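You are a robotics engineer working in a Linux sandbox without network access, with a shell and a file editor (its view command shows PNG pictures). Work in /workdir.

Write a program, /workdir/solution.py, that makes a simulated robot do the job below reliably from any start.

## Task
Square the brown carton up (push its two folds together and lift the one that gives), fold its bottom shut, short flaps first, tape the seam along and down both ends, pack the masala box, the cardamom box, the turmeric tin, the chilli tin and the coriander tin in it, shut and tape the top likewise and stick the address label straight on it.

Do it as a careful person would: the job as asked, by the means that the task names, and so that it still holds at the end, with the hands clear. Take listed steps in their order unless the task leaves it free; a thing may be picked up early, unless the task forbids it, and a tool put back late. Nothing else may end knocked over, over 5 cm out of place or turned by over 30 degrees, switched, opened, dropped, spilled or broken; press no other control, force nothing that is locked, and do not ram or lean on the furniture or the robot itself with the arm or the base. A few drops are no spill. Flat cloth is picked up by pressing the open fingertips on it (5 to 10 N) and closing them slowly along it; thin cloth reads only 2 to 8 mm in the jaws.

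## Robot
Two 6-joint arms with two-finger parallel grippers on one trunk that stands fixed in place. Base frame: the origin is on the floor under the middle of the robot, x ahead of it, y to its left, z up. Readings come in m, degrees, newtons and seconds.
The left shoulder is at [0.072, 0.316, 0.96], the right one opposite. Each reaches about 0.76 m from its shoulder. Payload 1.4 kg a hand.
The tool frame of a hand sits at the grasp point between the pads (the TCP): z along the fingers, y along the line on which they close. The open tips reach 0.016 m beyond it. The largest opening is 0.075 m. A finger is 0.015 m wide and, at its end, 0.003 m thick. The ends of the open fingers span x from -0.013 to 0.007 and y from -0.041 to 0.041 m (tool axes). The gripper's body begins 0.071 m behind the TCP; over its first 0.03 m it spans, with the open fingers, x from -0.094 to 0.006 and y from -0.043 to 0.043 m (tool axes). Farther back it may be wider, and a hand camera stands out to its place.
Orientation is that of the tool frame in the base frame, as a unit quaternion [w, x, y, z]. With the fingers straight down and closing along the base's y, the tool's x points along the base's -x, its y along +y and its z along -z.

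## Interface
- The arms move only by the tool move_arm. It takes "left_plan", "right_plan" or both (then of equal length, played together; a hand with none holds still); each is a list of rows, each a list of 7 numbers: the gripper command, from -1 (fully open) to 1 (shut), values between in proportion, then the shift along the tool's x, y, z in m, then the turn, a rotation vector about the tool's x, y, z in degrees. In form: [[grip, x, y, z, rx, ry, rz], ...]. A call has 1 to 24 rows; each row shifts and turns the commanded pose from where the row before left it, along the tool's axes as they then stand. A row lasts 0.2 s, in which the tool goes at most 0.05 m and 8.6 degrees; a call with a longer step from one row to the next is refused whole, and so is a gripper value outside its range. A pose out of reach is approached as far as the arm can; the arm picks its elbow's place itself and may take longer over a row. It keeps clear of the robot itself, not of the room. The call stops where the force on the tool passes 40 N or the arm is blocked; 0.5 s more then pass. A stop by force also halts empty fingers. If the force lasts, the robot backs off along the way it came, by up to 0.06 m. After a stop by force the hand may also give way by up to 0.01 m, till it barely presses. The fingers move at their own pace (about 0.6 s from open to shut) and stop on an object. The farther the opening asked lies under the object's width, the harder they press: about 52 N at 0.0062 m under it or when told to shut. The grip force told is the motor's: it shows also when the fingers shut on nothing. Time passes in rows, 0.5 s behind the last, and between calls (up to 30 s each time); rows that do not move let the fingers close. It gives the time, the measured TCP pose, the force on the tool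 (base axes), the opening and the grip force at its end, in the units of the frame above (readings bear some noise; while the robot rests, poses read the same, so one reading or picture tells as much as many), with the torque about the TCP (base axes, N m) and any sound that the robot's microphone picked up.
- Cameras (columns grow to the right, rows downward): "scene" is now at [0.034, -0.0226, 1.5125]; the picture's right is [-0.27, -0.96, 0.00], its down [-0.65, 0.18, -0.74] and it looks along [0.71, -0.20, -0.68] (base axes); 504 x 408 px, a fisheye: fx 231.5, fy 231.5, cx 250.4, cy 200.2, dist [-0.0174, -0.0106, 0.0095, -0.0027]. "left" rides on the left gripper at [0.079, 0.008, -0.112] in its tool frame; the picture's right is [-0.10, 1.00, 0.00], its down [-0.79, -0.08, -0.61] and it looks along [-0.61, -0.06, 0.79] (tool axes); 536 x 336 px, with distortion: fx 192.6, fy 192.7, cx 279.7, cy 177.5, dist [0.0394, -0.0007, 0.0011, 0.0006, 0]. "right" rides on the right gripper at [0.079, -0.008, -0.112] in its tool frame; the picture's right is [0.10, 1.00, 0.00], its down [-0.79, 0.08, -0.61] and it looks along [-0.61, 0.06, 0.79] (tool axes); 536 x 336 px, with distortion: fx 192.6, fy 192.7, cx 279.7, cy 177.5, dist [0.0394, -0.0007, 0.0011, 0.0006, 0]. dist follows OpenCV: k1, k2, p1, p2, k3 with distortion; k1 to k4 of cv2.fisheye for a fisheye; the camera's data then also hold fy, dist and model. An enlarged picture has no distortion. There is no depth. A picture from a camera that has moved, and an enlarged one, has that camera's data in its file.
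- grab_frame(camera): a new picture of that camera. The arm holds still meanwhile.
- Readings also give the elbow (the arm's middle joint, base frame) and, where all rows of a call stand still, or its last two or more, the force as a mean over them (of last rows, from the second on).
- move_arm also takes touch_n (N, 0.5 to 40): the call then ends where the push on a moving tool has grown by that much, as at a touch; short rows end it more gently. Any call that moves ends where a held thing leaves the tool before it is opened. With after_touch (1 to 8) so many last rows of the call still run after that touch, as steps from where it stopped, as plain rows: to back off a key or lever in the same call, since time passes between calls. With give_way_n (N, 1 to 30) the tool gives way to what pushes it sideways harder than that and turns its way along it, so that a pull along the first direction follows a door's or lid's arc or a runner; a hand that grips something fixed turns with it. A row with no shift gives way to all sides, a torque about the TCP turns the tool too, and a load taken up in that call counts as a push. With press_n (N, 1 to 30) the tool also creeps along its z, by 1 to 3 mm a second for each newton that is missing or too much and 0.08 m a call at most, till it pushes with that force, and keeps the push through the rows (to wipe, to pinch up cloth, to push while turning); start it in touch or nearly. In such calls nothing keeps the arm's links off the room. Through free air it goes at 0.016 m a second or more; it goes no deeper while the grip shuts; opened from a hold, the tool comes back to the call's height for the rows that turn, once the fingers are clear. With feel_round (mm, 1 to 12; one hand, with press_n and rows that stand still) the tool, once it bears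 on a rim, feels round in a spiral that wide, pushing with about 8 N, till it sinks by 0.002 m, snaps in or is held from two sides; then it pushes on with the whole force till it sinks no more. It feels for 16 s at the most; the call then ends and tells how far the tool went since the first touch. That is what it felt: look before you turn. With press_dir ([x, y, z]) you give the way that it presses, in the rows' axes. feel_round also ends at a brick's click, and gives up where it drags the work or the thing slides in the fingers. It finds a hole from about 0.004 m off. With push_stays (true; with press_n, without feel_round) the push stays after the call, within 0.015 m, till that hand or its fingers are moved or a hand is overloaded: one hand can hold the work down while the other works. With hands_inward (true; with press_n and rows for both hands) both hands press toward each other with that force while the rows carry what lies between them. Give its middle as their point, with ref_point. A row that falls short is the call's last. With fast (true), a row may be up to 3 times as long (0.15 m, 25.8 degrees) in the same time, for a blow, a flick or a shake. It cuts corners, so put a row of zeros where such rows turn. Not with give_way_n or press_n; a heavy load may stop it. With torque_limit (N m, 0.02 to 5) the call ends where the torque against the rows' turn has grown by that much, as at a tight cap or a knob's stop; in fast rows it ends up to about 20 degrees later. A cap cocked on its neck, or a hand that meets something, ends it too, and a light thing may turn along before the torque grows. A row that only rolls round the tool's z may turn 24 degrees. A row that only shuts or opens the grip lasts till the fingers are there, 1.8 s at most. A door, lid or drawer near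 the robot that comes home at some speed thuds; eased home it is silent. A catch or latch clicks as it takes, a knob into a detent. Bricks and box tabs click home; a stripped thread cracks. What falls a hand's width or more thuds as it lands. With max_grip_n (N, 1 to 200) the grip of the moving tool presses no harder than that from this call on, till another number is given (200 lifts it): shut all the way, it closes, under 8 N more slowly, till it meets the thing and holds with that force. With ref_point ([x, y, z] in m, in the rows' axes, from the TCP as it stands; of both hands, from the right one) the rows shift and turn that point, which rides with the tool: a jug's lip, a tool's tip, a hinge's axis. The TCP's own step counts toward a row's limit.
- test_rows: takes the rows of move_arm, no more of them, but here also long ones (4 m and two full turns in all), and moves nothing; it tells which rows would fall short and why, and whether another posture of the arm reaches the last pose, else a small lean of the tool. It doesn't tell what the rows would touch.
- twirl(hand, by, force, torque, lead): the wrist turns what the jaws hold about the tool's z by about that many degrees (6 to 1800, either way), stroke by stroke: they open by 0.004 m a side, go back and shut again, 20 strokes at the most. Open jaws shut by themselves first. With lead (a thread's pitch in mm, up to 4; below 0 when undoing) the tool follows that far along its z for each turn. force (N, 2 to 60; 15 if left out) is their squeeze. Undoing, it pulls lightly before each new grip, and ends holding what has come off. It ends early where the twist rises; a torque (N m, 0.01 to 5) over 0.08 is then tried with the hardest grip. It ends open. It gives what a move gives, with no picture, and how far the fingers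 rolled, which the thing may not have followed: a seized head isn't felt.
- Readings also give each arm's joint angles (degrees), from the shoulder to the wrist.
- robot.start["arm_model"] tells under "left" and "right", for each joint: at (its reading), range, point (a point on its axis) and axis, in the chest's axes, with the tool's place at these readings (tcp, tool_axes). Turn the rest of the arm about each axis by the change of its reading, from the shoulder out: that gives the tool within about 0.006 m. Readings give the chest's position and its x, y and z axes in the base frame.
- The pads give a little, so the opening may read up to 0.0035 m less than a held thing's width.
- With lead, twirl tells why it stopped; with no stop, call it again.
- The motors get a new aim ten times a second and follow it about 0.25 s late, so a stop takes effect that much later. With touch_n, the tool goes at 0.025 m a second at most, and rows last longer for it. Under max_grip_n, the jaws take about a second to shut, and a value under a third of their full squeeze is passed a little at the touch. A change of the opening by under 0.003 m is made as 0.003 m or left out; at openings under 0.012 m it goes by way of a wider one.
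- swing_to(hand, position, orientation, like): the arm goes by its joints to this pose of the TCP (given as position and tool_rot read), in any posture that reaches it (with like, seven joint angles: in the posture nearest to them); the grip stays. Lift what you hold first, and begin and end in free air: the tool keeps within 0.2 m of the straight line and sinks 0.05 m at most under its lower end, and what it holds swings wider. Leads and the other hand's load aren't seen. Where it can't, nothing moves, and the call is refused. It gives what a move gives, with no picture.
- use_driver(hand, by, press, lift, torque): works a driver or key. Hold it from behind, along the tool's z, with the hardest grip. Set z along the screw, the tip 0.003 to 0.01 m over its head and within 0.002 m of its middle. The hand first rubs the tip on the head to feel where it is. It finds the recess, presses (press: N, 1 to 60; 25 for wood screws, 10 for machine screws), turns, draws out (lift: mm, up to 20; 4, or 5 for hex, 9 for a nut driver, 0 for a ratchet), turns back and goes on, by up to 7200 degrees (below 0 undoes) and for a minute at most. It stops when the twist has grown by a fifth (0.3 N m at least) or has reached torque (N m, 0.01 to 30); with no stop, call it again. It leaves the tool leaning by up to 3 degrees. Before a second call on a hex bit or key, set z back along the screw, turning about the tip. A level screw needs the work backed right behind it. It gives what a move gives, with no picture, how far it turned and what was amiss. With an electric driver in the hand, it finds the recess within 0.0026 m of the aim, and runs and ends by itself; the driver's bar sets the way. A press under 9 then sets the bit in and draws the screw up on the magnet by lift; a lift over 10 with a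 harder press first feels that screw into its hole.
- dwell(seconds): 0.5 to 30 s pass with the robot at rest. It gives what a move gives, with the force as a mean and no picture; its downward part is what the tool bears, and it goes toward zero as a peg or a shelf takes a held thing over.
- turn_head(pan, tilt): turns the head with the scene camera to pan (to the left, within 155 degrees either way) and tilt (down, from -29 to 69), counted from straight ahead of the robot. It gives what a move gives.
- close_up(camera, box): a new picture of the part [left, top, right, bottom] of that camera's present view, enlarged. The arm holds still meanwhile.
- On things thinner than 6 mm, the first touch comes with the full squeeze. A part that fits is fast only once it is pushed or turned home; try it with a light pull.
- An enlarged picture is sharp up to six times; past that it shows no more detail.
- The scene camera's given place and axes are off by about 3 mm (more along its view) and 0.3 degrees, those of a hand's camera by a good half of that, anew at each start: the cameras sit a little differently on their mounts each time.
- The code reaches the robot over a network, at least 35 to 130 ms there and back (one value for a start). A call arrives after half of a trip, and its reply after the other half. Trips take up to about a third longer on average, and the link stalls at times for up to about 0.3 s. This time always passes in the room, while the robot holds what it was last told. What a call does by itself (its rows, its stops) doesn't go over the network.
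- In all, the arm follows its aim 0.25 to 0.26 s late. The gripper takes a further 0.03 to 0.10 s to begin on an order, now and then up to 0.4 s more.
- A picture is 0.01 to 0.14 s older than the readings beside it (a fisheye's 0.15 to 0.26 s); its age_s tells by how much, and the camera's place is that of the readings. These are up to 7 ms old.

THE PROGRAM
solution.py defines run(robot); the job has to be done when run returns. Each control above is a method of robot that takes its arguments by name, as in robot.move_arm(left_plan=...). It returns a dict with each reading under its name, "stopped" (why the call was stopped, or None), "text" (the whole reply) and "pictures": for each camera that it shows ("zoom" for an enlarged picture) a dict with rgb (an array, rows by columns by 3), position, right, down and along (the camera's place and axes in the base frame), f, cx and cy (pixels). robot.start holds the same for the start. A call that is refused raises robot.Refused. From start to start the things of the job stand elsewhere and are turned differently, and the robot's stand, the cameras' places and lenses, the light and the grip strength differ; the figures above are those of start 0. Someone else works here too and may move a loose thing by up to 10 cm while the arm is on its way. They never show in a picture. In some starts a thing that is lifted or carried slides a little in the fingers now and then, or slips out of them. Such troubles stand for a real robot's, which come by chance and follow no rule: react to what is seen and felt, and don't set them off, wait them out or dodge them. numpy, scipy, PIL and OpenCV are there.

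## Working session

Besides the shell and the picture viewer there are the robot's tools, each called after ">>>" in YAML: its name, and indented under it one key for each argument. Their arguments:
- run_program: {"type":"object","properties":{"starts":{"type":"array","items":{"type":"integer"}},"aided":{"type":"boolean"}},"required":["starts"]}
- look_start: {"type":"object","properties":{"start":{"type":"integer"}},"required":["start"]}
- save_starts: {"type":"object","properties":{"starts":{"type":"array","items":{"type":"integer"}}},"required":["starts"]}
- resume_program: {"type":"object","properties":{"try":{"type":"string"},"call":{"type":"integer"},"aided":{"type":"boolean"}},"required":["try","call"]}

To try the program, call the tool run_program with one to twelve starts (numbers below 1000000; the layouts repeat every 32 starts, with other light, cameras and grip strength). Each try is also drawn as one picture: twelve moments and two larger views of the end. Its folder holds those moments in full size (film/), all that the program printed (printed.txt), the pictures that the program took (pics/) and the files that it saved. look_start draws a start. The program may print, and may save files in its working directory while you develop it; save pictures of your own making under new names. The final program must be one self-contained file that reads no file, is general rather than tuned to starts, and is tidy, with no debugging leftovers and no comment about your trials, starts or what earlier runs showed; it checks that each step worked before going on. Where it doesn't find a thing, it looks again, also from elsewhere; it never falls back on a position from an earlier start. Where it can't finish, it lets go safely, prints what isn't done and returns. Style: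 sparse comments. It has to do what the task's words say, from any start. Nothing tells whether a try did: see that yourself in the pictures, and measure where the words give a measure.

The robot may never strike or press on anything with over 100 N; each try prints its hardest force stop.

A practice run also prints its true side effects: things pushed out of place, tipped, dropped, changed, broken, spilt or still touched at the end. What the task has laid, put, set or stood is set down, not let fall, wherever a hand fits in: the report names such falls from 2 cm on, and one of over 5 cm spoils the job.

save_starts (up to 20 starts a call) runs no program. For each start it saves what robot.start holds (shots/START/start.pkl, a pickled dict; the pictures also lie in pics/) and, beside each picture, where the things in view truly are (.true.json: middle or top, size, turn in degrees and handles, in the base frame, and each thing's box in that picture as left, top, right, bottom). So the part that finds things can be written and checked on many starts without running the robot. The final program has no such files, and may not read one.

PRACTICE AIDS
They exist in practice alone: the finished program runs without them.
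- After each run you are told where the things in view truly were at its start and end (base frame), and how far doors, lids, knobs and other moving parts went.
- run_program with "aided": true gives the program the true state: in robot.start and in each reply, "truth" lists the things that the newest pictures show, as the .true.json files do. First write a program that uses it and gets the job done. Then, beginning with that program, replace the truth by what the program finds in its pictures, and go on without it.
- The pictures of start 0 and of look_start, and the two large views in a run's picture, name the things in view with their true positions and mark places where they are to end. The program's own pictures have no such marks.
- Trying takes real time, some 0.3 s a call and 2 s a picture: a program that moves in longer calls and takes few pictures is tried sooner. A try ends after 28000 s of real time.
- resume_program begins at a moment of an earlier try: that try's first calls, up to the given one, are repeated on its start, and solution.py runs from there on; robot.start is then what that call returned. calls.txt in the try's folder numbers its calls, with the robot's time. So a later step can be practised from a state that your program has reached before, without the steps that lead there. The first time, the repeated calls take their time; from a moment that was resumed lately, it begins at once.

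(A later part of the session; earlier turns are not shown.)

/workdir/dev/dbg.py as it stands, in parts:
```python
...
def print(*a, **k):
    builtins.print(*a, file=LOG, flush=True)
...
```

>>> run_program:
  starts: [121,122,123,125,126,127,128,129,130,131,132,133]
  aided: true

```text
start 121: the program ran to its end; ended at 1457 s after 702 calls; force stops 0; side effects: none; picture: runs/137_start121/film.png
truly, at the start (base frame, m): brown carton middle [0.465, 0.025, 0.742], turned -90.0 degrees; masala box middle [0.495, 0.335, 0.758], turned -4.0 degrees; brown carton inside top [0.42, 0.025, 0.818], turned -90.0 degrees; cardamom box middle [0.666, 0.088, 0.758], turned -151.0 degrees; turmeric tin middle [0.491, 0.24, 0.76], turned -99.0 degrees; chilli tin middle [0.309, 0.332, 0.76], turned 12.0 degrees; coriander tin middle [0.482, 0.423, 0.76], turned 25.0 degrees; address label middle [0.455, -0.48, 0.815], turned -90.0 degrees; brown carton back bottom flap middle [0.376, -0.125, 0.751], turned to 0.0 degrees (shut 90.0, open 0.0); brown carton front bottom flap middle [0.376, 0.025, 0.742], turned to 0.0 degrees (shut 90.0, open 0.0); brown carton left bottom flap middle [0.38, 0.06, 0.748], turned to 0.0 degrees (shut 90.0, open 0.0); brown carton back wall middle [0.465, -0.125, 0.751], turned to 178.0 degrees (shut 90.0, open 0.0); brown carton left wall middle [0.465, 0.06, 0.748], turned to 2.0 degrees (shut 90.0, open 0.0); brown carton back top flap middle [0.554, -0.125, 0.751], turned to 0.0 degrees (shut 90.0, open 0.0); brown carton front top flap middle [0.554, 0.025, 0.742], turned to 0.0 degrees (shut 90.0, open 0.0); brown carton left top flap middle [0.55, 0.06, 0.748], turned to 0.0 degrees (shut 90.0, open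 0.0)
truly, at the end (base frame, m): brown carton middle [0.393, 0.061, 0.792], turned 34.0 degrees; coriander tin middle [0.421, -0.016, 0.766], turned 41.0 degrees; address label middle [0.451, -0.023, 0.845], turned -58.0 degrees
truly, parts that move: brown carton back bottom flap turns from 90 (shut) to 0 (open) degrees: 0 at the start, -29.9 to 90.5 on the way, 90 at the end; brown carton front bottom flap turns from 90 (shut) to 0 (open) degrees: 0 at the start, -4 to 90.4 on the way, 90 at the end; brown carton left bottom flap turns from 90 (shut) to 0 (open) degrees: 0 at the start, 0 to 172 on the way, 89.7 at the end; brown carton back wall turns from 90 (shut) to 0 (open) degrees: 178 at the start, 45 to 178 on the way, 92.6 at the end; brown carton left wall turns from 90 (shut) to 0 (open) degrees: 2 at the start, 2 to 135 on the way, 87.4 at the end; brown carton back top flap turns from 90 (shut) to 0 (open) degrees: 0 at the start, -80.3 to 90.3 on the way, 90.3 at the end; brown carton front top flap turns from 90 (shut) to 0 (open) degrees: 0 at the start, -72.7 to 90.3 on the way, 90.3 at the end; brown carton left top flap turns from 90 (shut) to 0 (open) degrees: 0 at the start, -78.9 to 114.6 on the way, 90 at the end

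start 122: the program ran to its end; ended at 2045 s after 945 calls; force stops 0; side effects: none; picture: runs/137_start122/film.png
truly, at the start (base frame, m): brown carton middle [0.415, 0.025, 0.742], turned -90.0 degrees; masala box middle [0.545, 0.387, 0.758], turned -44.0 degrees; brown carton inside top [0.37, 0.025, 0.818], turned -90.0 degrees; cardamom box middle [0.6, 0.022, 0.758], turned 141.0 degrees; turmeric tin middle [0.444, 0.411, 0.76], turned 16.0 degrees; chilli tin middle [0.262, 0.298, 0.76], turned 51.0 degrees; coriander tin middle [0.486, 0.285, 0.76], turned -4.0 degrees; address label middle [0.405, -0.48, 0.815], turned -90.0 degrees; label feeder middle [0.431, -0.48, 0.777], turned -90.0 degrees; red tape gun middle [0.439, -0.331, 0.769], turned 2.0 degrees; brown carton right bottom flap middle [0.33, -0.16, 0.744], turned to -0.0 degrees (shut 90.0, open 0.0); brown carton right wall middle [0.415, -0.16, 0.744], turned to 2.0 degrees (shut 90.0, open 0.0); brown carton back bottom flap middle [0.326, -0.125, 0.751], turned to 0.0 degrees (shut 90.0, open 0.0); brown carton back wall middle [0.415, -0.125, 0.751], turned to 178.0 degrees (shut 90.0, open 0.0); brown carton back top flap middle [0.504, -0.125, 0.751], turned to 0.0 degrees (shut 90.0, open 0.0)
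truly, at the end (base frame, m): brown carton middle [0.4, 0.072, 0.792], turned 33.0 degrees; coriander tin middle [0.423, -0.007, 0.767], turned 26.0 degrees; address label middle [0.454, -0.009, 0.845], turned -56.0 degrees
truly, parts that move: brown carton right bottom flap turns from 90 (shut) to 0 (open) degrees: -0 at the start, -0 to 172 on the way, 89.8 at the end; brown carton right wall turns from 90 (shut) to 0 (open) degrees: 2 at the start, 2 to 98.8 on the way, 87.7 at the end; brown carton back bottom flap turns from 90 (shut) to 0 (open) degrees: 0 at the start, -29.2 to 90.5 on the way, 90 at the end; brown carton back wall turns from 90 (shut) to 0 (open) degrees: 178 at the start, 45 to 178 on the way, 92.3 at the end; brown carton back top flap turns from 90 (shut) to 0 (open) degrees: 0 at the start, -78.8 to 90.3 on the way, 90.3 at the end; brown carton left bottom flap turns from 90 (shut) to 0 (open) degrees: 0 at the start, 0 to 172 on the way, 89.7 at the end; brown carton front bottom flap turns from 90 (shut) to 0 (open) degrees: 0 at the start, -4.2 to 90.5 on the way, 90 at the end; brown carton left wall turns from 90 (shut) to 0 (open) degrees: 2 at the start, 2 to 135 on the way, 87.7 at the end

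start 123: the program ran to its end; ended at 1484 s after 715 calls; force stops 0; side effects: none; picture: runs/137_start123/film.png
truly, at the start (base frame, m): brown carton middle [0.4, 0.102, 0.742], turned -96.0 degrees; masala box middle [0.559, 0.461, 0.758], turned 31.0 degrees; brown carton inside top [0.356, 0.107, 0.818], turned -96.0 degrees; cardamom box middle [0.526, 0.33, 0.758], turned 66.0 degrees; turmeric tin middle [0.38, 0.351, 0.76], turned 112.0 degrees; chilli tin middle [0.414, 0.541, 0.76], turned -5.0 degrees; coriander tin middle [0.428, 0.436, 0.76], turned 112.0 degrees; address label middle [0.413, -0.384, 0.815], turned -111.0 degrees; label feeder middle [0.437, -0.393, 0.777], turned -111.0 degrees; red tape gun middle [0.438, -0.231, 0.769], turned 2.0 degrees; brown carton right wall middle [0.379, -0.082, 0.744], turned to 2.0 degrees (shut 90.0, open 0.0); brown carton right bottom flap middle [0.295, -0.072, 0.744], turned to -0.0 degrees (shut 90.0, open 0.0); brown carton right top flap middle [0.464, -0.091, 0.744], turned to -0.0 degrees (shut 90.0, open 0.0); brown carton back wall middle [0.383, -0.047, 0.751], turned to 178.0 degrees (shut 90.0, open 0.0); brown carton back bottom flap middle [0.295, -0.037, 0.751], turned to 0.0 degrees (shut 90.0, open 0.0); brown carton back top flap middle [0.471, -0.057, 0.751], turned to 0.0 degrees (shut 90.0, open 0.0)
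truly, at the end (base frame, m): brown carton middle [0.408, 0.052, 0.792], turned 33.0 degrees; coriander tin middle [0.435, -0.024, 0.766], turned 122.0 degrees; address label middle [0.461, -0.036, 0.845], turned -59.0 degrees
truly, parts that move: brown carton right wall turns from 90 (shut) to 0 (open) degrees: 2 at the start, 2 to 135 on the way, 87.5 at the end; brown carton right bottom flap turns from 90 (shut) to 0 (open) degrees: -0 at the start, -0.4 to 172 on the way, 89.9 at the end; brown carton right top flap turns from 90 (shut) to 0 (open) degrees: -0 at the start, -74.3 to 116.1 on the way, 90 at the end; brown carton back wall turns from 90 (shut) to 0 (open) degrees: 178 at the start, 45 to 178 on the way, 92.5 at the end; brown carton back bottom flap turns from 90 (shut) to 0 (open) degrees: 0 at the start, -20.1 to 90.5 on the way, 90 at the end; brown carton back top flap turns from 90 (shut) to 0 (open) degrees: 0 at the start, -80.6 to 90.3 on the way, 90.3 at the end; brown carton front bottom flap turns from 90 (shut) to 0 (open) degrees: 0 at the start, -4.3 to 90.5 on the way, 90 at the end; brown carton left bottom flap turns from 90 (shut) to 0 (open) degrees: 0 at the start, 0 to 172 on the way, 89.7 at the end

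start 125: the program ran to its end; ended at 1521 s after 690 calls; force stops 1, the hardest at 159 N; side effects: none; picture: runs/137_start125/film.png
truly, at the start (base frame, m): brown carton middle [0.298, 0.12, 0.742], turned -76.0 degrees; masala box middle [0.3, 0.31, 0.758], turned 92.0 degrees; brown carton inside top [0.255, 0.109, 0.818], turned -76.0 degrees; cardamom box middle [0.491, 0.519, 0.758], turned 115.0 degrees; turmeric tin middle [0.254, 0.464, 0.76], turned -127.0 degrees; chilli tin middle [0.347, 0.406, 0.76], turned 68.0 degrees; coriander tin middle [0.534, 0.29, 0.76], turned -107.0 degrees; address label middle [0.29, -0.395, 0.815], turned -110.0 degrees; brown carton back bottom flap middle [0.249, -0.047, 0.751], turned to 0.0 degrees (shut 90.0, open 0.0); brown carton back wall middle [0.335, -0.025, 0.751], turned to 178.0 degrees (shut 90.0, open 0.0); brown carton front bottom flap middle [0.212, 0.098, 0.742], turned to 0.0 degrees (shut 90.0, open 0.0); brown carton left bottom flap middle [0.207, 0.133, 0.748], turned to 0.0 degrees (shut 90.0, open 0.0); brown carton left wall middle [0.289, 0.154, 0.748], turned to 2.0 degrees (shut 90.0, open 0.0); brown carton back top flap middle [0.421, -0.003, 0.751], turned to 0.0 degrees (shut 90.0, open 0.0); brown carton front top flap middle [0.384, 0.142, 0.742], turned to 0.0 degrees (shut 90.0, open 0.0); brown carton left top flap middle [0.372, 0.175, 0.748], turned to 0.0 degrees (shut 90.0, open 0.0)
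truly, at the end (base frame, m): brown carton middle [0.413, 0.062, 0.792], turned 34.0 degrees; coriander tin middle [0.439, -0.01, 0.766], turned -72.0 degrees; address label middle [0.29, -0.395, 0.815], turned -110.0 degrees; label feeder middle [0.315, -0.403, 0.777], turned -110.0 degrees
truly, parts that move: brown carton back bottom flap turns from 90 (shut) to 0 (open) degrees: 0 at the start, -28 to 90.5 on the way, 90 at the end; brown carton back wall turns from 90 (shut) to 0 (open) degrees: 178 at the start, 45 to 178 on the way, 92.5 at the end; brown carton front bottom flap turns from 90 (shut) to 0 (open) degrees: 0 at the start, -3.6 to 90.5 on the way, 90.2 at the end; brown carton left bottom flap turns from 90 (shut) to 0 (open) degrees: 0 at the start, 0 to 172 on the way, 89.7 at the end; brown carton left wall turns from 90 (shut) to 0 (open) degrees: 2 at the start, 2 to 102.2 on the way, 87.5 at the end; brown carton back top flap turns from 90 (shut) to 0 (open) degrees: 0 at the start, -75.7 to 90.3 on the way, 90.3 at the end; brown carton front top flap turns from 90 (shut) to 0 (open) degrees: 0 at the start, -74.1 to 90.3 on the way, 90.3 at the end; brown carton left top flap turns from 90 (shut) to 0 (open) degrees: 0 at the start, -75.4 to 113.5 on the way, 90 at the end
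FAILED take_label stopped in row 8 (right hand): the force on the tool passed its limit at 159 N (the readings are from after the stop); the commanded pose is now the measured one

start 126: the program ran to its end; ended at 138 s after 78 calls; force stops 0; side effects: none; picture: runs/137_start126/film.png
truly, at the start (base frame, m): brown carton middle [0.389, 0.026, 0.742], turned -97.0 degrees; masala box middle [0.333, 0.298, 0.758], turned 66.0 degrees; brown carton inside top [0.345, 0.032, 0.818], turned -97.0 degrees; cardamom box middle [0.471, 0.217, 0.758], turned -150.0 degrees; turmeric tin middle [0.208, 0.276, 0.76], turned 87.0 degrees; chilli tin middle [0.461, 0.321, 0.76], turned -12.0 degrees; coriander tin middle [0.597, 0.047, 0.76], turned 166.0 degrees; address label middle [0.24, -0.48, 0.815], turned -97.0 degrees; brown carton back bottom flap middle [0.282, -0.111, 0.751], turned to 0.0 degrees (shut 90.0, open 0.0); brown carton back wall middle [0.37, -0.123, 0.751], turned to 178.0 degrees (shut 90.0, open 0.0); brown carton front bottom flap middle [0.301, 0.037, 0.742], turned to 0.0 degrees (shut 90.0, open 0.0); brown carton back top flap middle [0.458, -0.134, 0.751], turned to 0.0 degrees (shut 90.0, open 0.0); brown carton left bottom flap middle [0.309, 0.072, 0.748], turned to 0.0 degrees (shut 90.0, open 0.0); brown carton left wall middle [0.393, 0.061, 0.748], turned to 2.0 degrees (shut 90.0, open 0.0); brown carton front top flap middle [0.477, 0.015, 0.742], turned to 0.0 degrees (shut 90.0, open 0.0); brown carton left top flap middle [0.478, 0.05, 0.748], turned to 0.0 degrees (shut 90.0, open 0.0)
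truly, at the end (base frame, m): masala box middle [0.338, 0.387, 0.758], turned 16.0 degrees; brown carton inside top [0.345, 0.032, 0.818], turned -97.0 degrees; cardamom box middle [0.48, 0.493, 0.758], turned -155.0 degrees; turmeric tin middle [0.208, 0.276, 0.76], turned 87.0 degrees; chilli tin middle [0.456, 0.372, 0.76], turned -6.0 degrees; coriander tin middle [0.363, 0.494, 0.76], turned -136.0 degrees; address label middle [0.24, -0.48, 0.815], turned -97.0 degrees; label feeder middle [0.265, -0.483, 0.777], turned -97.0 degrees; brown carton left bottom flap middle [0.309, 0.072, 0.748], turned to 0.0 degrees (shut 90.0, open 0.0); brown carton left wall middle [0.393, 0.061, 0.748], turned to 2.0 degrees (shut 90.0, open 0.0)
truly, parts that move: brown carton back bottom flap turns from 90 (shut) to 0 (open) degrees: 0 at the start, 0 to 0 on the way, 0 at the end; brown carton back wall turns from 90 (shut) to 0 (open) degrees: 178 at the start, 178 to 178 on the way, 178 at the end; brown carton front bottom flap turns from 90 (shut) to 0 (open) degrees: 0 at the start, 0 to 0 on the way, 0 at the end; brown carton back top flap turns from 90 (shut) to 0 (open) degrees: 0 at the start, 0 to 0 on the way, 0 at the end; brown carton left bottom flap turns from 90 (shut) to 0 (open) degrees: 0 at the start, 0 to 0 on the way, 0 at the end; brown carton left wall turns from 90 (shut) to 0 (open) degrees: 2 at the start, 2 to 2 on the way, 2 at the end; brown carton front top flap turns from 90 (shut) to 0 (open) degrees: 0 at the start, 0 to 0 on the way, 0 at the end; brown carton left top flap turns from 90 (shut) to 0 (open) degrees: 0 at the start, 0 to 0 on the way, 0 at the end
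FAILED square the turmeric tin is out of reach

start 127: the program ran to its end; ended at 1388 s after 698 calls; force stops 0; side effects: none; picture: runs/137_start127/film.png
truly, at the start (base frame, m): brown carton middle [0.439, 0.12, 0.742], turned -95.0 degrees; masala box middle [0.59, 0.315, 0.758], turned 6.0 degrees; brown carton inside top [0.395, 0.124, 0.818], turned -95.0 degrees; cardamom box middle [0.351, 0.406, 0.758], turned -150.0 degrees; turmeric tin middle [0.683, 0.197, 0.76], turned 160.0 degrees; chilli tin middle [0.461, 0.328, 0.76], turned 172.0 degrees; coriander tin middle [0.496, 0.436, 0.76], turned 145.0 degrees; brown carton back bottom flap middle [0.337, -0.021, 0.751], turned to 0.0 degrees (shut 90.0, open 0.0); brown carton front bottom flap middle [0.351, 0.128, 0.742], turned to 0.0 degrees (shut 90.0, open 0.0); brown carton back wall middle [0.425, -0.029, 0.751], turned to 178.0 degrees (shut 90.0, open 0.0); brown carton left bottom flap middle [0.358, 0.163, 0.748], turned to 0.0 degrees (shut 90.0, open 0.0); brown carton left wall middle [0.443, 0.155, 0.748], turned to 2.0 degrees (shut 90.0, open 0.0); brown carton back top flap middle [0.514, -0.038, 0.751], turned to 0.0 degrees (shut 90.0, open 0.0); brown carton front top flap middle [0.528, 0.112, 0.742], turned to 0.0 degrees (shut 90.0, open 0.0); brown carton left top flap middle [0.527, 0.147, 0.748], turned to 0.0 degrees (shut 90.0, open 0.0)
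truly, at the end (base frame, m): brown carton middle [0.395, 0.049, 0.792], turned 33.0 degrees; coriander tin middle [0.422, -0.025, 0.766], turned 158.0 degrees; address label middle [0.447, -0.035, 0.845], turned -56.0 degrees
truly, parts that move: brown carton back bottom flap turns from 90 (shut) to 0 (open) degrees: 0 at the start, -30.6 to 90.5 on the way, 90 at the end; brown carton front bottom flap turns from 90 (shut) to 0 (open) degrees: 0 at the start, -5.8 to 90.5 on the way, 90 at the end; brown carton back wall turns from 90 (shut) to 0 (open) degrees: 178 at the start, 45 to 178 on the way, 92.5 at the end; brown carton left bottom flap turns from 90 (shut) to 0 (open) degrees: 0 at the start, 0 to 172 on the way, 89.7 at the end; brown carton left wall turns from 90 (shut) to 0 (open) degrees: 2 at the start, 2 to 135 on the way, 87.5 at the end; brown carton back top flap turns from 90 (shut) to 0 (open) degrees: 0 at the start, -81.7 to 90.3 on the way, 90.3 at the end; brown carton front top flap turns from 90 (shut) to 0 (open) degrees: 0 at the start, -73.1 to 90.3 on the way, 90.2 at the end; brown carton left top flap turns from 90 (shut) to 0 (open) degrees: 0 at the start, -72.9 to 117.2 on the way, 89.9 at the end

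start 128: the program ran to its end; ended at 1842 s after 865 calls; force stops 1, the hardest at 52 N; side effects: none; picture: runs/137_start128/film.png
truly, at the start (base frame, m): masala box middle [0.46, 0.426, 0.758], turned 59.0 degrees; brown carton inside top [0.485, 0.128, 0.818], turned -104.0 degrees; cardamom box middle [0.586, 0.473, 0.758], turned -104.0 degrees; turmeric tin middle [0.677, 0.32, 0.76], turned 44.0 degrees; chilli tin middle [0.341, 0.356, 0.76], turned -115.0 degrees; coriander tin middle [0.684, 0.105, 0.76], turned -145.0 degrees; address label middle [0.406, -0.443, 0.815], turned -112.0 degrees; brown carton back bottom flap middle [0.406, -0.007, 0.751], turned to 0.0 degrees (shut 90.0, open 0.0); brown carton back wall middle [0.492, -0.028, 0.751], turned to 178.0 degrees (shut 90.0, open 0.0); brown carton left bottom flap middle [0.455, 0.172, 0.748], turned to 0.0 degrees (shut 90.0, open 0.0); brown carton front bottom flap middle [0.442, 0.139, 0.742], turned to 0.0 degrees (shut 90.0, open 0.0); brown carton back top flap middle [0.579, -0.049, 0.751], turned to 0.0 degrees (shut 90.0, open 0.0); brown carton left wall middle [0.537, 0.152, 0.748], turned to 2.0 degrees (shut 90.0, open 0.0); red tape gun middle [0.538, -0.281, 0.769], turned 2.0 degrees; brown carton front top flap middle [0.615, 0.096, 0.742], turned to 0.0 degrees (shut 90.0, open 0.0); brown carton left top flap middle [0.619, 0.131, 0.748], turned to 0.0 degrees (shut 90.0, open 0.0)
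truly, at the end (base frame, m): brown carton middle [0.39, 0.068, 0.792], turned 33.0 degrees; coriander tin middle [0.418, -0.005, 0.766], turned -100.0 degrees; address label middle [0.443, -0.022, 0.845], turned -59.0 degrees
truly, parts that move: brown carton back bottom flap turns from 90 (shut) to 0 (open) degrees: 0 at the start, -21.7 to 90.5 on the way, 90 at the end; brown carton back wall turns from 90 (shut) to 0 (open) degrees: 178 at the start, 45 to 178 on the way, 92.2 at the end; brown carton left bottom flap turns from 90 (shut) to 0 (open) degrees: 0 at the start, 0 to 172 on the way, 89.7 at the end; brown carton front bottom flap turns from 90 (shut) to 0 (open) degrees: 0 at the start, -3.9 to 90.5 on the way, 90 at the end; brown carton back top flap turns from 90 (shut) to 0 (open) degrees: 0 at the start, -76.7 to 90.3 on the way, 90.2 at the end; brown carton left wall turns from 90 (shut) to 0 (open) degrees: 2 at the start, 2 to 105.9 on the way, 87.8 at the end; brown carton front top flap turns from 90 (shut) to 0 (open) degrees: 0 at the start, -71 to 90.3 on the way, 90.3 at the end; brown carton left top flap turns from 90 (shut) to 0 (open) degrees: 0 at the start, -69.5 to 120.1 on the way, 90 at the end

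start 129: the program ran to its end; ended at 1608 s after 747 calls; force stops 1, the hardest at 50 N; side effects: none; picture: runs/137_start129/film.png
truly, at the start (base frame, m): brown carton middle [0.354, 0.114, 0.742], turned -67.0 degrees; masala box middle [0.6, 0.451, 0.758], turned 135.0 degrees; brown carton inside top [0.312, 0.096, 0.818], turned -67.0 degrees; cardamom box middle [0.317, 0.455, 0.758], turned -159.0 degrees; turmeric tin middle [0.444, 0.369, 0.76], turned 114.0 degrees; chilli tin middle [0.361, 0.55, 0.76], turned -108.0 degrees; coriander tin middle [0.413, 0.284, 0.76], turned -9.0 degrees; address label middle [0.345, -0.41, 0.815], turned -82.0 degrees; brown carton back bottom flap middle [0.33, -0.059, 0.751], turned to 0.0 degrees (shut 90.0, open 0.0); brown carton front bottom flap middle [0.272, 0.079, 0.742], turned to 0.0 degrees (shut 90.0, open 0.0); brown carton left bottom flap middle [0.262, 0.113, 0.748], turned to 0.0 degrees (shut 90.0, open 0.0); brown carton back wall middle [0.412, -0.024, 0.751], turned to 178.0 degrees (shut 90.0, open 0.0); brown carton left wall middle [0.34, 0.146, 0.748], turned to 2.0 degrees (shut 90.0, open 0.0); brown carton back top flap middle [0.494, 0.01, 0.751], turned to 0.0 degrees (shut 90.0, open 0.0); brown carton front top flap middle [0.435, 0.148, 0.742], turned to 0.0 degrees (shut 90.0, open 0.0); brown carton left top flap middle [0.418, 0.179, 0.748], turned to 0.0 degrees (shut 90.0, open 0.0)
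truly, at the end (base frame, m): brown carton middle [0.399, 0.081, 0.792], turned 24.0 degrees; coriander tin middle [0.414, 0.003, 0.766], turned 9.0 degrees; address label middle [0.431, -0.015, 0.845], turned -67.0 degrees; label feeder middle [0.37, -0.406, 0.777], turned -82.0 degrees
truly, parts that move: brown carton back bottom flap turns from 90 (shut) to 0 (open) degrees: 0 at the start, -16.3 to 90.5 on the way, 90 at the end; brown carton front bottom flap turns from 90 (shut) to 0 (open) degrees: 0 at the start, -4.9 to 90.4 on the way, 90 at the end; brown carton left bottom flap turns from 90 (shut) to 0 (open) degrees: 0 at the start, 0 to 172 on the way, 89.7 at the end; brown carton back wall turns from 90 (shut) to 0 (open) degrees: 178 at the start, 45 to 178 on the way, 92.4 at the end; brown carton left wall turns from 90 (shut) to 0 (open) degrees: 2 at the start, 2 to 102.4 on the way, 87.6 at the end; brown carton back top flap turns from 90 (shut) to 0 (open) degrees: 0 at the start, -75.5 to 90.3 on the way, 90.2 at the end; brown carton front top flap turns from 90 (shut) to 0 (open) degrees: 0 at the start, -72.1 to 90.3 on the way, 90.2 at the end; brown carton left top flap turns from 90 (shut) to 0 (open) degrees: 0 at the start, -77.1 to 115.7 on the way, 89.9 at the end

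start 130: the program ran to its end; ended at 731 s after 316 calls; force stops 0; side effects: none; picture: runs/137_start130/film.png
truly, at the start (base frame, m): masala box middle [0.378, 0.426, 0.758], turned -6.0 degrees; brown carton inside top [0.456, 0.168, 0.818], turned -120.0 degrees; cardamom box middle [0.659, 0.379, 0.758], turned -106.0 degrees; turmeric tin middle [0.619, 0.585, 0.76], turned 94.0 degrees; chilli tin middle [0.512, 0.554, 0.76], turned -97.0 degrees; coriander tin middle [0.548, 0.383, 0.76], turned 50.0 degrees; address label middle [0.397, -0.371, 0.815], turned -89.0 degrees; brown carton right bottom flap middle [0.33, 0.027, 0.744], turned to -0.0 degrees (shut 90.0, open 0.0); brown carton back bottom flap middle [0.344, 0.059, 0.751], turned to 0.0 degrees (shut 90.0, open 0.0); brown carton back wall middle [0.421, 0.015, 0.751], turned to 178.0 degrees (shut 90.0, open 0.0); brown carton front bottom flap middle [0.418, 0.189, 0.742], turned to 0.0 degrees (shut 90.0, open 0.0); brown carton back top flap middle [0.498, -0.029, 0.751], turned to 0.0 degrees (shut 90.0, open 0.0); brown carton left bottom flap middle [0.439, 0.218, 0.748], turned to 0.0 degrees (shut 90.0, open 0.0); brown carton left wall middle [0.512, 0.176, 0.748], turned to 2.0 degrees (shut 90.0, open 0.0); red tape gun middle [0.488, -0.181, 0.769], turned 2.0 degrees; brown carton front top flap middle [0.572, 0.102, 0.742], turned to 0.0 degrees (shut 90.0, open 0.0)
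truly, at the end (base frame, m): brown carton middle [0.479, 0.06, 0.866], turned 147.0 degrees; masala box middle [0.4, 0.521, 0.758], turned 33.0 degrees; cardamom box middle [0.659, 0.379, 0.758], turned -106.0 degrees; turmeric tin middle [0.619, 0.585, 0.76], turned 94.0 degrees; chilli tin middle [0.512, 0.554, 0.76], turned -97.0 degrees; coriander tin middle [0.345, 0.598, 0.76], turned 163.0 degrees; address label middle [0.397, -0.371, 0.815], turned -89.0 degrees
truly, parts that move: brown carton right bottom flap turns from 90 (shut) to 0 (open) degrees: -0 at the start, -0 to 172 on the way, 96.4 at the end; brown carton back bottom flap turns from 90 (shut) to 0 (open) degrees: 0 at the start, -30.4 to 90.5 on the way, 46 at the end; brown carton back wall turns from 90 (shut) to 0 (open) degrees: 178 at the start, 45 to 178 on the way, 92.6 at the end; brown carton front bottom flap turns from 90 (shut) to 0 (open) degrees: 0 at the start, -4.6 to 90.5 on the way, 46 at the end; brown carton back top flap turns from 90 (shut) to 0 (open) degrees: 0 at the start, 0 to 1.2 on the way, 1 at the end; brown carton left bottom flap turns from 90 (shut) to 0 (open) degrees: 0 at the start, 0 to 172 on the way, 96.4 at the end; brown carton left wall turns from 90 (shut) to 0 (open) degrees: 2 at the start, 2 to 103.2 on the way, 87.4 at the end; brown carton front top flap turns from 90 (shut) to 0 (open) degrees: 0 at the start, -0.9 to 2.1 on the way, -0.9 at the end
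FAILED tape_seam the seam is not taped

start 131: the program ran to its end; ended at 1500 s after 731 calls; force stops 1, the hardest at 40 N; side effects: none; picture: runs/137_start131/film.png
truly, at the start (base frame, m): brown carton middle [0.424, 0.126, 0.742], turned -91.0 degrees; masala box middle [0.315, 0.299, 0.758], turned -98.0 degrees; brown carton inside top [0.379, 0.127, 0.818], turned -91.0 degrees; cardamom box middle [0.584, 0.362, 0.758], turned 14.0 degrees; turmeric tin middle [0.396, 0.35, 0.76], turned -86.0 degrees; chilli tin middle [0.507, 0.467, 0.76], turned 75.0 degrees; coriander tin middle [0.622, 0.484, 0.76], turned -100.0 degrees; address label middle [0.494, -0.416, 0.815], turned -95.0 degrees; brown carton back bottom flap middle [0.332, -0.022, 0.751], turned to 0.0 degrees (shut 90.0, open 0.0); brown carton front bottom flap middle [0.335, 0.128, 0.742], turned to 0.0 degrees (shut 90.0, open 0.0); brown carton back wall middle [0.421, -0.024, 0.751], turned to 178.0 degrees (shut 90.0, open 0.0); brown carton left bottom flap middle [0.34, 0.163, 0.748], turned to 0.0 degrees (shut 90.0, open 0.0); brown carton left wall middle [0.425, 0.161, 0.748], turned to 2.0 degrees (shut 90.0, open 0.0); brown carton back top flap middle [0.51, -0.026, 0.751], turned to 0.0 degrees (shut 90.0, open 0.0); brown carton left top flap middle [0.509, 0.159, 0.748], turned to 0.0 degrees (shut 90.0, open 0.0); brown carton front top flap middle [0.513, 0.124, 0.742], turned to 0.0 degrees (shut 90.0, open 0.0)
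truly, at the end (base frame, m): brown carton middle [0.414, 0.063, 0.792], turned 30.0 degrees; coriander tin middle [0.447, -0.01, 0.775], turned -79.0 degrees; address label middle [0.465, -0.023, 0.845], turned -61.0 degrees
truly, parts that move: brown carton back bottom flap turns from 90 (shut) to 0 (open) degrees: 0 at the start, -32.1 to 90.5 on the way, 90 at the end; brown carton front bottom flap turns from 90 (shut) to 0 (open) degrees: 0 at the start, -4.2 to 90.5 on the way, 90 at the end; brown carton back wall turns from 90 (shut) to 0 (open) degrees: 178 at the start, 45 to 178 on the way, 92.3 at the end; brown carton left bottom flap turns from 90 (shut) to 0 (open) degrees: 0 at the start, 0 to 172 on the way, 89.7 at the end; brown carton left wall turns from 90 (shut) to 0 (open) degrees: 2 at the start, 2 to 104 on the way, 87.7 at the end; brown carton back top flap turns from 90 (shut) to 0 (open) degrees: 0 at the start, -82.4 to 90.3 on the way, 90.3 at the end; brown carton left top flap turns from 90 (shut) to 0 (open) degrees: 0 at the start, -74.5 to 115.8 on the way, 90 at the end; brown carton front top flap turns from 90 (shut) to 0 (open) degrees: 0 at the start, -71.9 to 90.3 on the way, 90.3 at the end

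start 132: the program ran to its end; ended at 1417 s after 706 calls; force stops 0; side effects: none; picture: runs/137_start132/film.png
truly, at the start (base frame, m): brown carton middle [0.415, 0.075, 0.742], turned -90.0 degrees; masala box middle [0.519, 0.409, 0.758], turned 13.0 degrees; brown carton inside top [0.37, 0.075, 0.818], turned -90.0 degrees; cardamom box middle [0.475, 0.239, 0.758], turned 13.0 degrees; turmeric tin middle [0.418, 0.329, 0.76], turned 102.0 degrees; chilli tin middle [0.416, 0.47, 0.76], turned 54.0 degrees; coriander tin middle [0.642, 0.329, 0.76], turned -43.0 degrees; address label middle [0.405, -0.43, 0.815], turned -90.0 degrees; brown carton back bottom flap middle [0.326, -0.075, 0.751], turned to 0.0 degrees (shut 90.0, open 0.0); brown carton front bottom flap middle [0.326, 0.075, 0.742], turned to 0.0 degrees (shut 90.0, open 0.0); brown carton left bottom flap middle [0.33, 0.11, 0.748], turned to 0.0 degrees (shut 90.0, open 0.0); brown carton back wall middle [0.415, -0.075, 0.751], turned to 178.0 degrees (shut 90.0, open 0.0); brown carton left wall middle [0.415, 0.11, 0.748], turned to 2.0 degrees (shut 90.0, open 0.0); brown carton back top flap middle [0.504, -0.075, 0.751], turned to 0.0 degrees (shut 90.0, open 0.0); brown carton front top flap middle [0.504, 0.075, 0.742], turned to 0.0 degrees (shut 90.0, open 0.0); brown carton left top flap middle [0.5, 0.11, 0.748], turned to 0.0 degrees (shut 90.0, open 0.0)
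truly, at the end (base frame, m): brown carton middle [0.406, 0.054, 0.792], turned 35.0 degrees; coriander tin middle [0.437, -0.022, 0.766], turned -13.0 degrees; address label middle [0.457, -0.035, 0.845], turned -59.0 degrees
truly, parts that move: brown carton back bottom flap turns from 90 (shut) to 0 (open) degrees: 0 at the start, -30.9 to 90.5 on the way, 90 at the end; brown carton front bottom flap turns from 90 (shut) to 0 (open) degrees: 0 at the start, -6 to 90.5 on the way, 90 at the end; brown carton left bottom flap turns from 90 (shut) to 0 (open) degrees: 0 at the start, 0 to 172 on the way, 89.7 at the end; brown carton back wall turns from 90 (shut) to 0 (open) degrees: 178 at the start, 45 to 178 on the way, 92.4 at the end; brown carton left wall turns from 90 (shut) to 0 (open) degrees: 2 at the start, 2 to 135 on the way, 87.6 at the end; brown carton back top flap turns from 90 (shut) to 0 (open) degrees: 0 at the start, -79.1 to 90.3 on the way, 90.3 at the end; brown carton front top flap turns from 90 (shut) to 0 (open) degrees: 0 at the start, -72 to 90.3 on the way, 90.3 at the end; brown carton left top flap turns from 90 (shut) to 0 (open) degrees: 0 at the start, -77.9 to 114.8 on the way, 90 at the end

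start 133: the program ran to its end; ended at 1605 s after 771 calls; force stops 0; side effects: none; picture: runs/137_start133/film.png
truly, at the start (base frame, m): brown carton middle [0.434, 0.035, 0.742], turned -76.0 degrees; masala box middle [0.543, 0.263, 0.758], turned 146.0 degrees; brown carton inside top [0.391, 0.025, 0.818], turned -76.0 degrees; cardamom box middle [0.637, 0.371, 0.758], turned -158.0 degrees; turmeric tin middle [0.398, 0.257, 0.76], turned 32.0 degrees; chilli tin middle [0.363, 0.367, 0.76], turned 143.0 degrees; coriander tin middle [0.716, 0.237, 0.76], turned -154.0 degrees; address label middle [0.404, -0.446, 0.815], turned -85.0 degrees; brown carton front bottom flap middle [0.348, 0.015, 0.742], turned to 0.0 degrees (shut 90.0, open 0.0); brown carton left bottom flap middle [0.344, 0.05, 0.748], turned to 0.0 degrees (shut 90.0, open 0.0); brown carton back bottom flap middle [0.383, -0.131, 0.751], turned to 0.0 degrees (shut 90.0, open 0.0); brown carton left wall middle [0.426, 0.07, 0.748], turned to 2.0 degrees (shut 90.0, open 0.0); brown carton back wall middle [0.469, -0.11, 0.751], turned to 178.0 degrees (shut 90.0, open 0.0); brown carton left top flap middle [0.509, 0.089, 0.748], turned to 0.0 degrees (shut 90.0, open 0.0); brown carton front top flap middle [0.521, 0.056, 0.742], turned to 0.0 degrees (shut 90.0, open 0.0); brown carton back top flap middle [0.556, -0.09, 0.751], turned to 0.0 degrees (shut 90.0, open 0.0)
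truly, at the end (base frame, m): brown carton middle [0.404, 0.065, 0.792], turned 32.0 degrees; coriander tin middle [0.431, -0.012, 0.766], turned -118.0 degrees; address label middle [0.457, -0.023, 0.845], turned -58.0 degrees
truly, parts that move: brown carton front bottom flap turns from 90 (shut) to 0 (open) degrees: 0 at the start, -5.7 to 90.5 on the way, 90 at the end; brown carton left bottom flap turns from 90 (shut) to 0 (open) degrees: 0 at the start, 0 to 172 on the way, 89.7 at the end; brown carton back bottom flap turns from 90 (shut) to 0 (open) degrees: 0 at the start, -31 to 90.5 on the way, 90 at the end; brown carton left wall turns from 90 (shut) to 0 (open) degrees: 2 at the start, 2 to 135 on the way, 87.5 at the end; brown carton back wall turns from 90 (shut) to 0 (open) degrees: 178 at the start, 45 to 178 on the way, 92.5 at the end; brown carton left top flap turns from 90 (shut) to 0 (open) degrees: 0 at the start, -79.1 to 114.3 on the way, 90 at the end; brown carton front top flap turns from 90 (shut) to 0 (open) degrees: 0 at the start, -82.8 to 90.3 on the way, 90.3 at the end; brown carton back top flap turns from 90 (shut) to 0 (open) degrees: 0 at the start, -80.7 to 90.3 on the way, 90.3 at the end
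```

```bash
cd /workdir; cat > sm2 <<'EOF'
#!/bin/bash
# troubles only, each with the mark before it
/workdir/sm $1 | python3 -c "
import sys,re
for l in sys.stdin:
    l=l.strip()
    if l.startswith('#'): print(l,end=' '); continue
    out=[]; last=''
    for k in l.split(';'):
        k=k.strip()
        if k.startswith('='): last=k
        elif k and 'POSTURE on end' not in k and not ('TIGHT' in k and ('pack_one' in k or 'steer_box' in k)):
            if last: out.append(last); last=''
            out.append(k)
    print('; '.join(out+[last]))
"
EOF
chmod +x sm2; ./sm2 137
```

```text
## 137_start121 =spread_flaps@379; [t=915.9] heard: thud; UPSET pack_one 13 (left hand): the held thing left the tool; AGAIN the turmeric tin is not in the carton; =shut_top@528; [t=1281.9] right hand out of reach, : row 1 (row 1: the arm can't take that pose from this posture; short by 0.0 m and 3.0 d; UPSET lay_tape right hand out of reach,; =stick_label@702
## 137_start122 =shut_bottom@243; [t=605.6] heard: thud; UPSET lay_tape 7 (right hand): the held thing left the tool; AGAIN the seam is not taped; AGAIN the tape gun is not in its place; AGAIN the tape gun is not in its place; AGAIN the seam is not taped; =pack@638; UPSET fold_long_over () a long flap has not gone home; UPSET fold_long_over () a long flap has not gone home; =stick_label@945
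## 137_start123 =shut_bottom@258; TIGHT route right [ 0.025 -0.012 -0.012] take_gun; =stick_label@715
## 137_start125 =spread_flaps@387; UPSET pack_one the masala box has been moved; AGAIN the masala box is not in the carton; =turn_box@659; TIGHT route right [ 0.025 -0.033 -0.033] pinch_label; [t=1485.5] right hand out of reach, : row 8 (row 8: the arm would meet the robot's body; short by 0.011 m and 2.0 degrees); TIGHT route right [-0.013 -0.033 -0.033] pinch_label; [t=1486.3] right hand out of reach, : row 1 (row 1: the arm would meet the robot's body; short by 0.017 m and 3.0 degrees); UPSET peel_label () right hand out of reach,; [t=1488.5] right hand out of reach, : row 3 (row 3: the arm would meet the robot's body; short by 0.014 m and 0.0 degrees); [t=1489.5] right hand out of reach, : row 1 (row 1: the arm would meet the robot's body; short by 0.047 m and 4.0 degrees); [t=1490.5] right hand out of reach, : row 1 (row 1: the arm would meet the robot's body; short by 0.042 m and 0.0 degrees); [t=1491.3] right hand out of reach, : row 1 (row 1: the arm would meet the robot's body; short by 0.02 m and 0.0 degrees); [t=1492.3] right hand out of reach, : row 1 (row 1: the arm would meet the robot's body; short by 0.042 m and 6.0 degrees); [t=1493.4] right hand out of reach, : row 1 (row 1: the arm would meet the robot's body; short by 0.042 m and 0.0 degrees); [t=1494.2] right hand out of reach, : row 1 (row 1: the arm would meet the robot's body; short by 0.019 m and 0.0 degrees); [t=1495.2] right hand out of reach, : row 1 (row 1: the arm would meet the robot's body; short by 0.041 m and 4.0 degrees); [t=1496.3] right hand out of reach, : row 1 (row 1: the arm would meet the robot's body; short by 0.03 m and 7.0 degrees); TIGHT route right [ 0.001 -0.027 -0.025] pinch_label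; [t=1497.7] right hand out of reach, : row 2 (row 2: the arm would meet the robot's body; short by 0.004 m and 0.0 degrees); TIGHT route right [-0.015 -0.025 -0.025] pinch_label; [t=1499.4] right hand out of reach, : row 4 (row 4: the arm would meet the robot's body; short by 0.015 m and 3.0 degrees); UPSET peel_label () right hand out of reach,; [t=1501.7] right hand out of reach, : row 3 (row 3: the arm would meet the robot's body; short by 0.008 m and 0.0 degrees); TIGHT route right [ 0.025 -0.025 -0.025] pinch_label; [t=1508.1] right hand out of reach, : row 13 (row 13: the arm would meet the robot's body; short by 0.02 m and 4.0 degrees); TIGHT route right [-0.008 -0.027 -0.025] pinch_label; [t=1509.6] right hand out of reach, : row 4 (row 4: the arm would meet the robot's body; short by 0.027 m and 3.0 degrees); UPSET peel_label () right hand out of reach,; [t=1511.6] right hand out of reach, : row 2 (row 2: the arm would meet the robot's body; short by 0.018 m and 0.0 degrees); TIGHT route right [ 0.025 -0.027 -0.025] pinch_label; [t=1517.0] STOP 8 (right hand): force at 159 N; UPSET peel_label () 8 (right hand): force at 159 N; FAILED take_label 8 (right hand): force at 159 N; 
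## 137_start126 FAILED square the turmeric tin is out of reach; 
## 137_start127 =spread_flaps@375; UPSET pack_one the chilli tin has been moved; AGAIN the chilli tin is not in the carton; =stick_label@698
## 137_start128 =shut_bottom@243; AGAIN the seam is not taped; [t=776.3] heard: thud; UPSET lay_tape 11 (right hand): the held thing left the tool; AGAIN the seam is not taped; AGAIN the tape gun is not in its place; AGAIN the tape gun is not in its place; =turn_box@800; [t=1756.5] STOP 2 (right hand): force at 52 N; =stick_label@865
## 137_start129 =pack@501; AGAIN moved; =turn_box@686; [t=1523.6] STOP 2 (right hand): force at 50 N; =stick_label@747
## 137_start130 =shut_bottom@271; UPSET lay_tape the tape gun has been moved; AGAIN the seam is not taped; UPSET lay_tape the tape gun has been moved; AGAIN the seam is not taped; UPSET lay_tape the tape gun has been moved; AGAIN the seam is not taped; UPSET lay_tape the tape gun has been moved; AGAIN the seam is not taped; FAILED tape_seam the seam is not taped; 
## 137_start131 UPSET 1 (left hand): the held thing left the tool; =crease_flaps@174; [t=429.1] STOP 1 (right hand): force at 40 N; =tape_seam@334; [t=771.6] right hand out of reach, : row 22 (row 22: the arm can't take that pose from this posture; short by 0.008 m and 1.; [t=773.2] right hand out of reach, : row 1 (row 1: the arm can't take that pose from this posture; short by 0.006 m and 2.0; UPSET stand_upright right hand out of reach,; =stick_label@731
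## 137_start132 =stick_label@706
## 137_start133 =pack@511; UPSET fold_long_over () a long flap has not gone home; =stick_label@771
```

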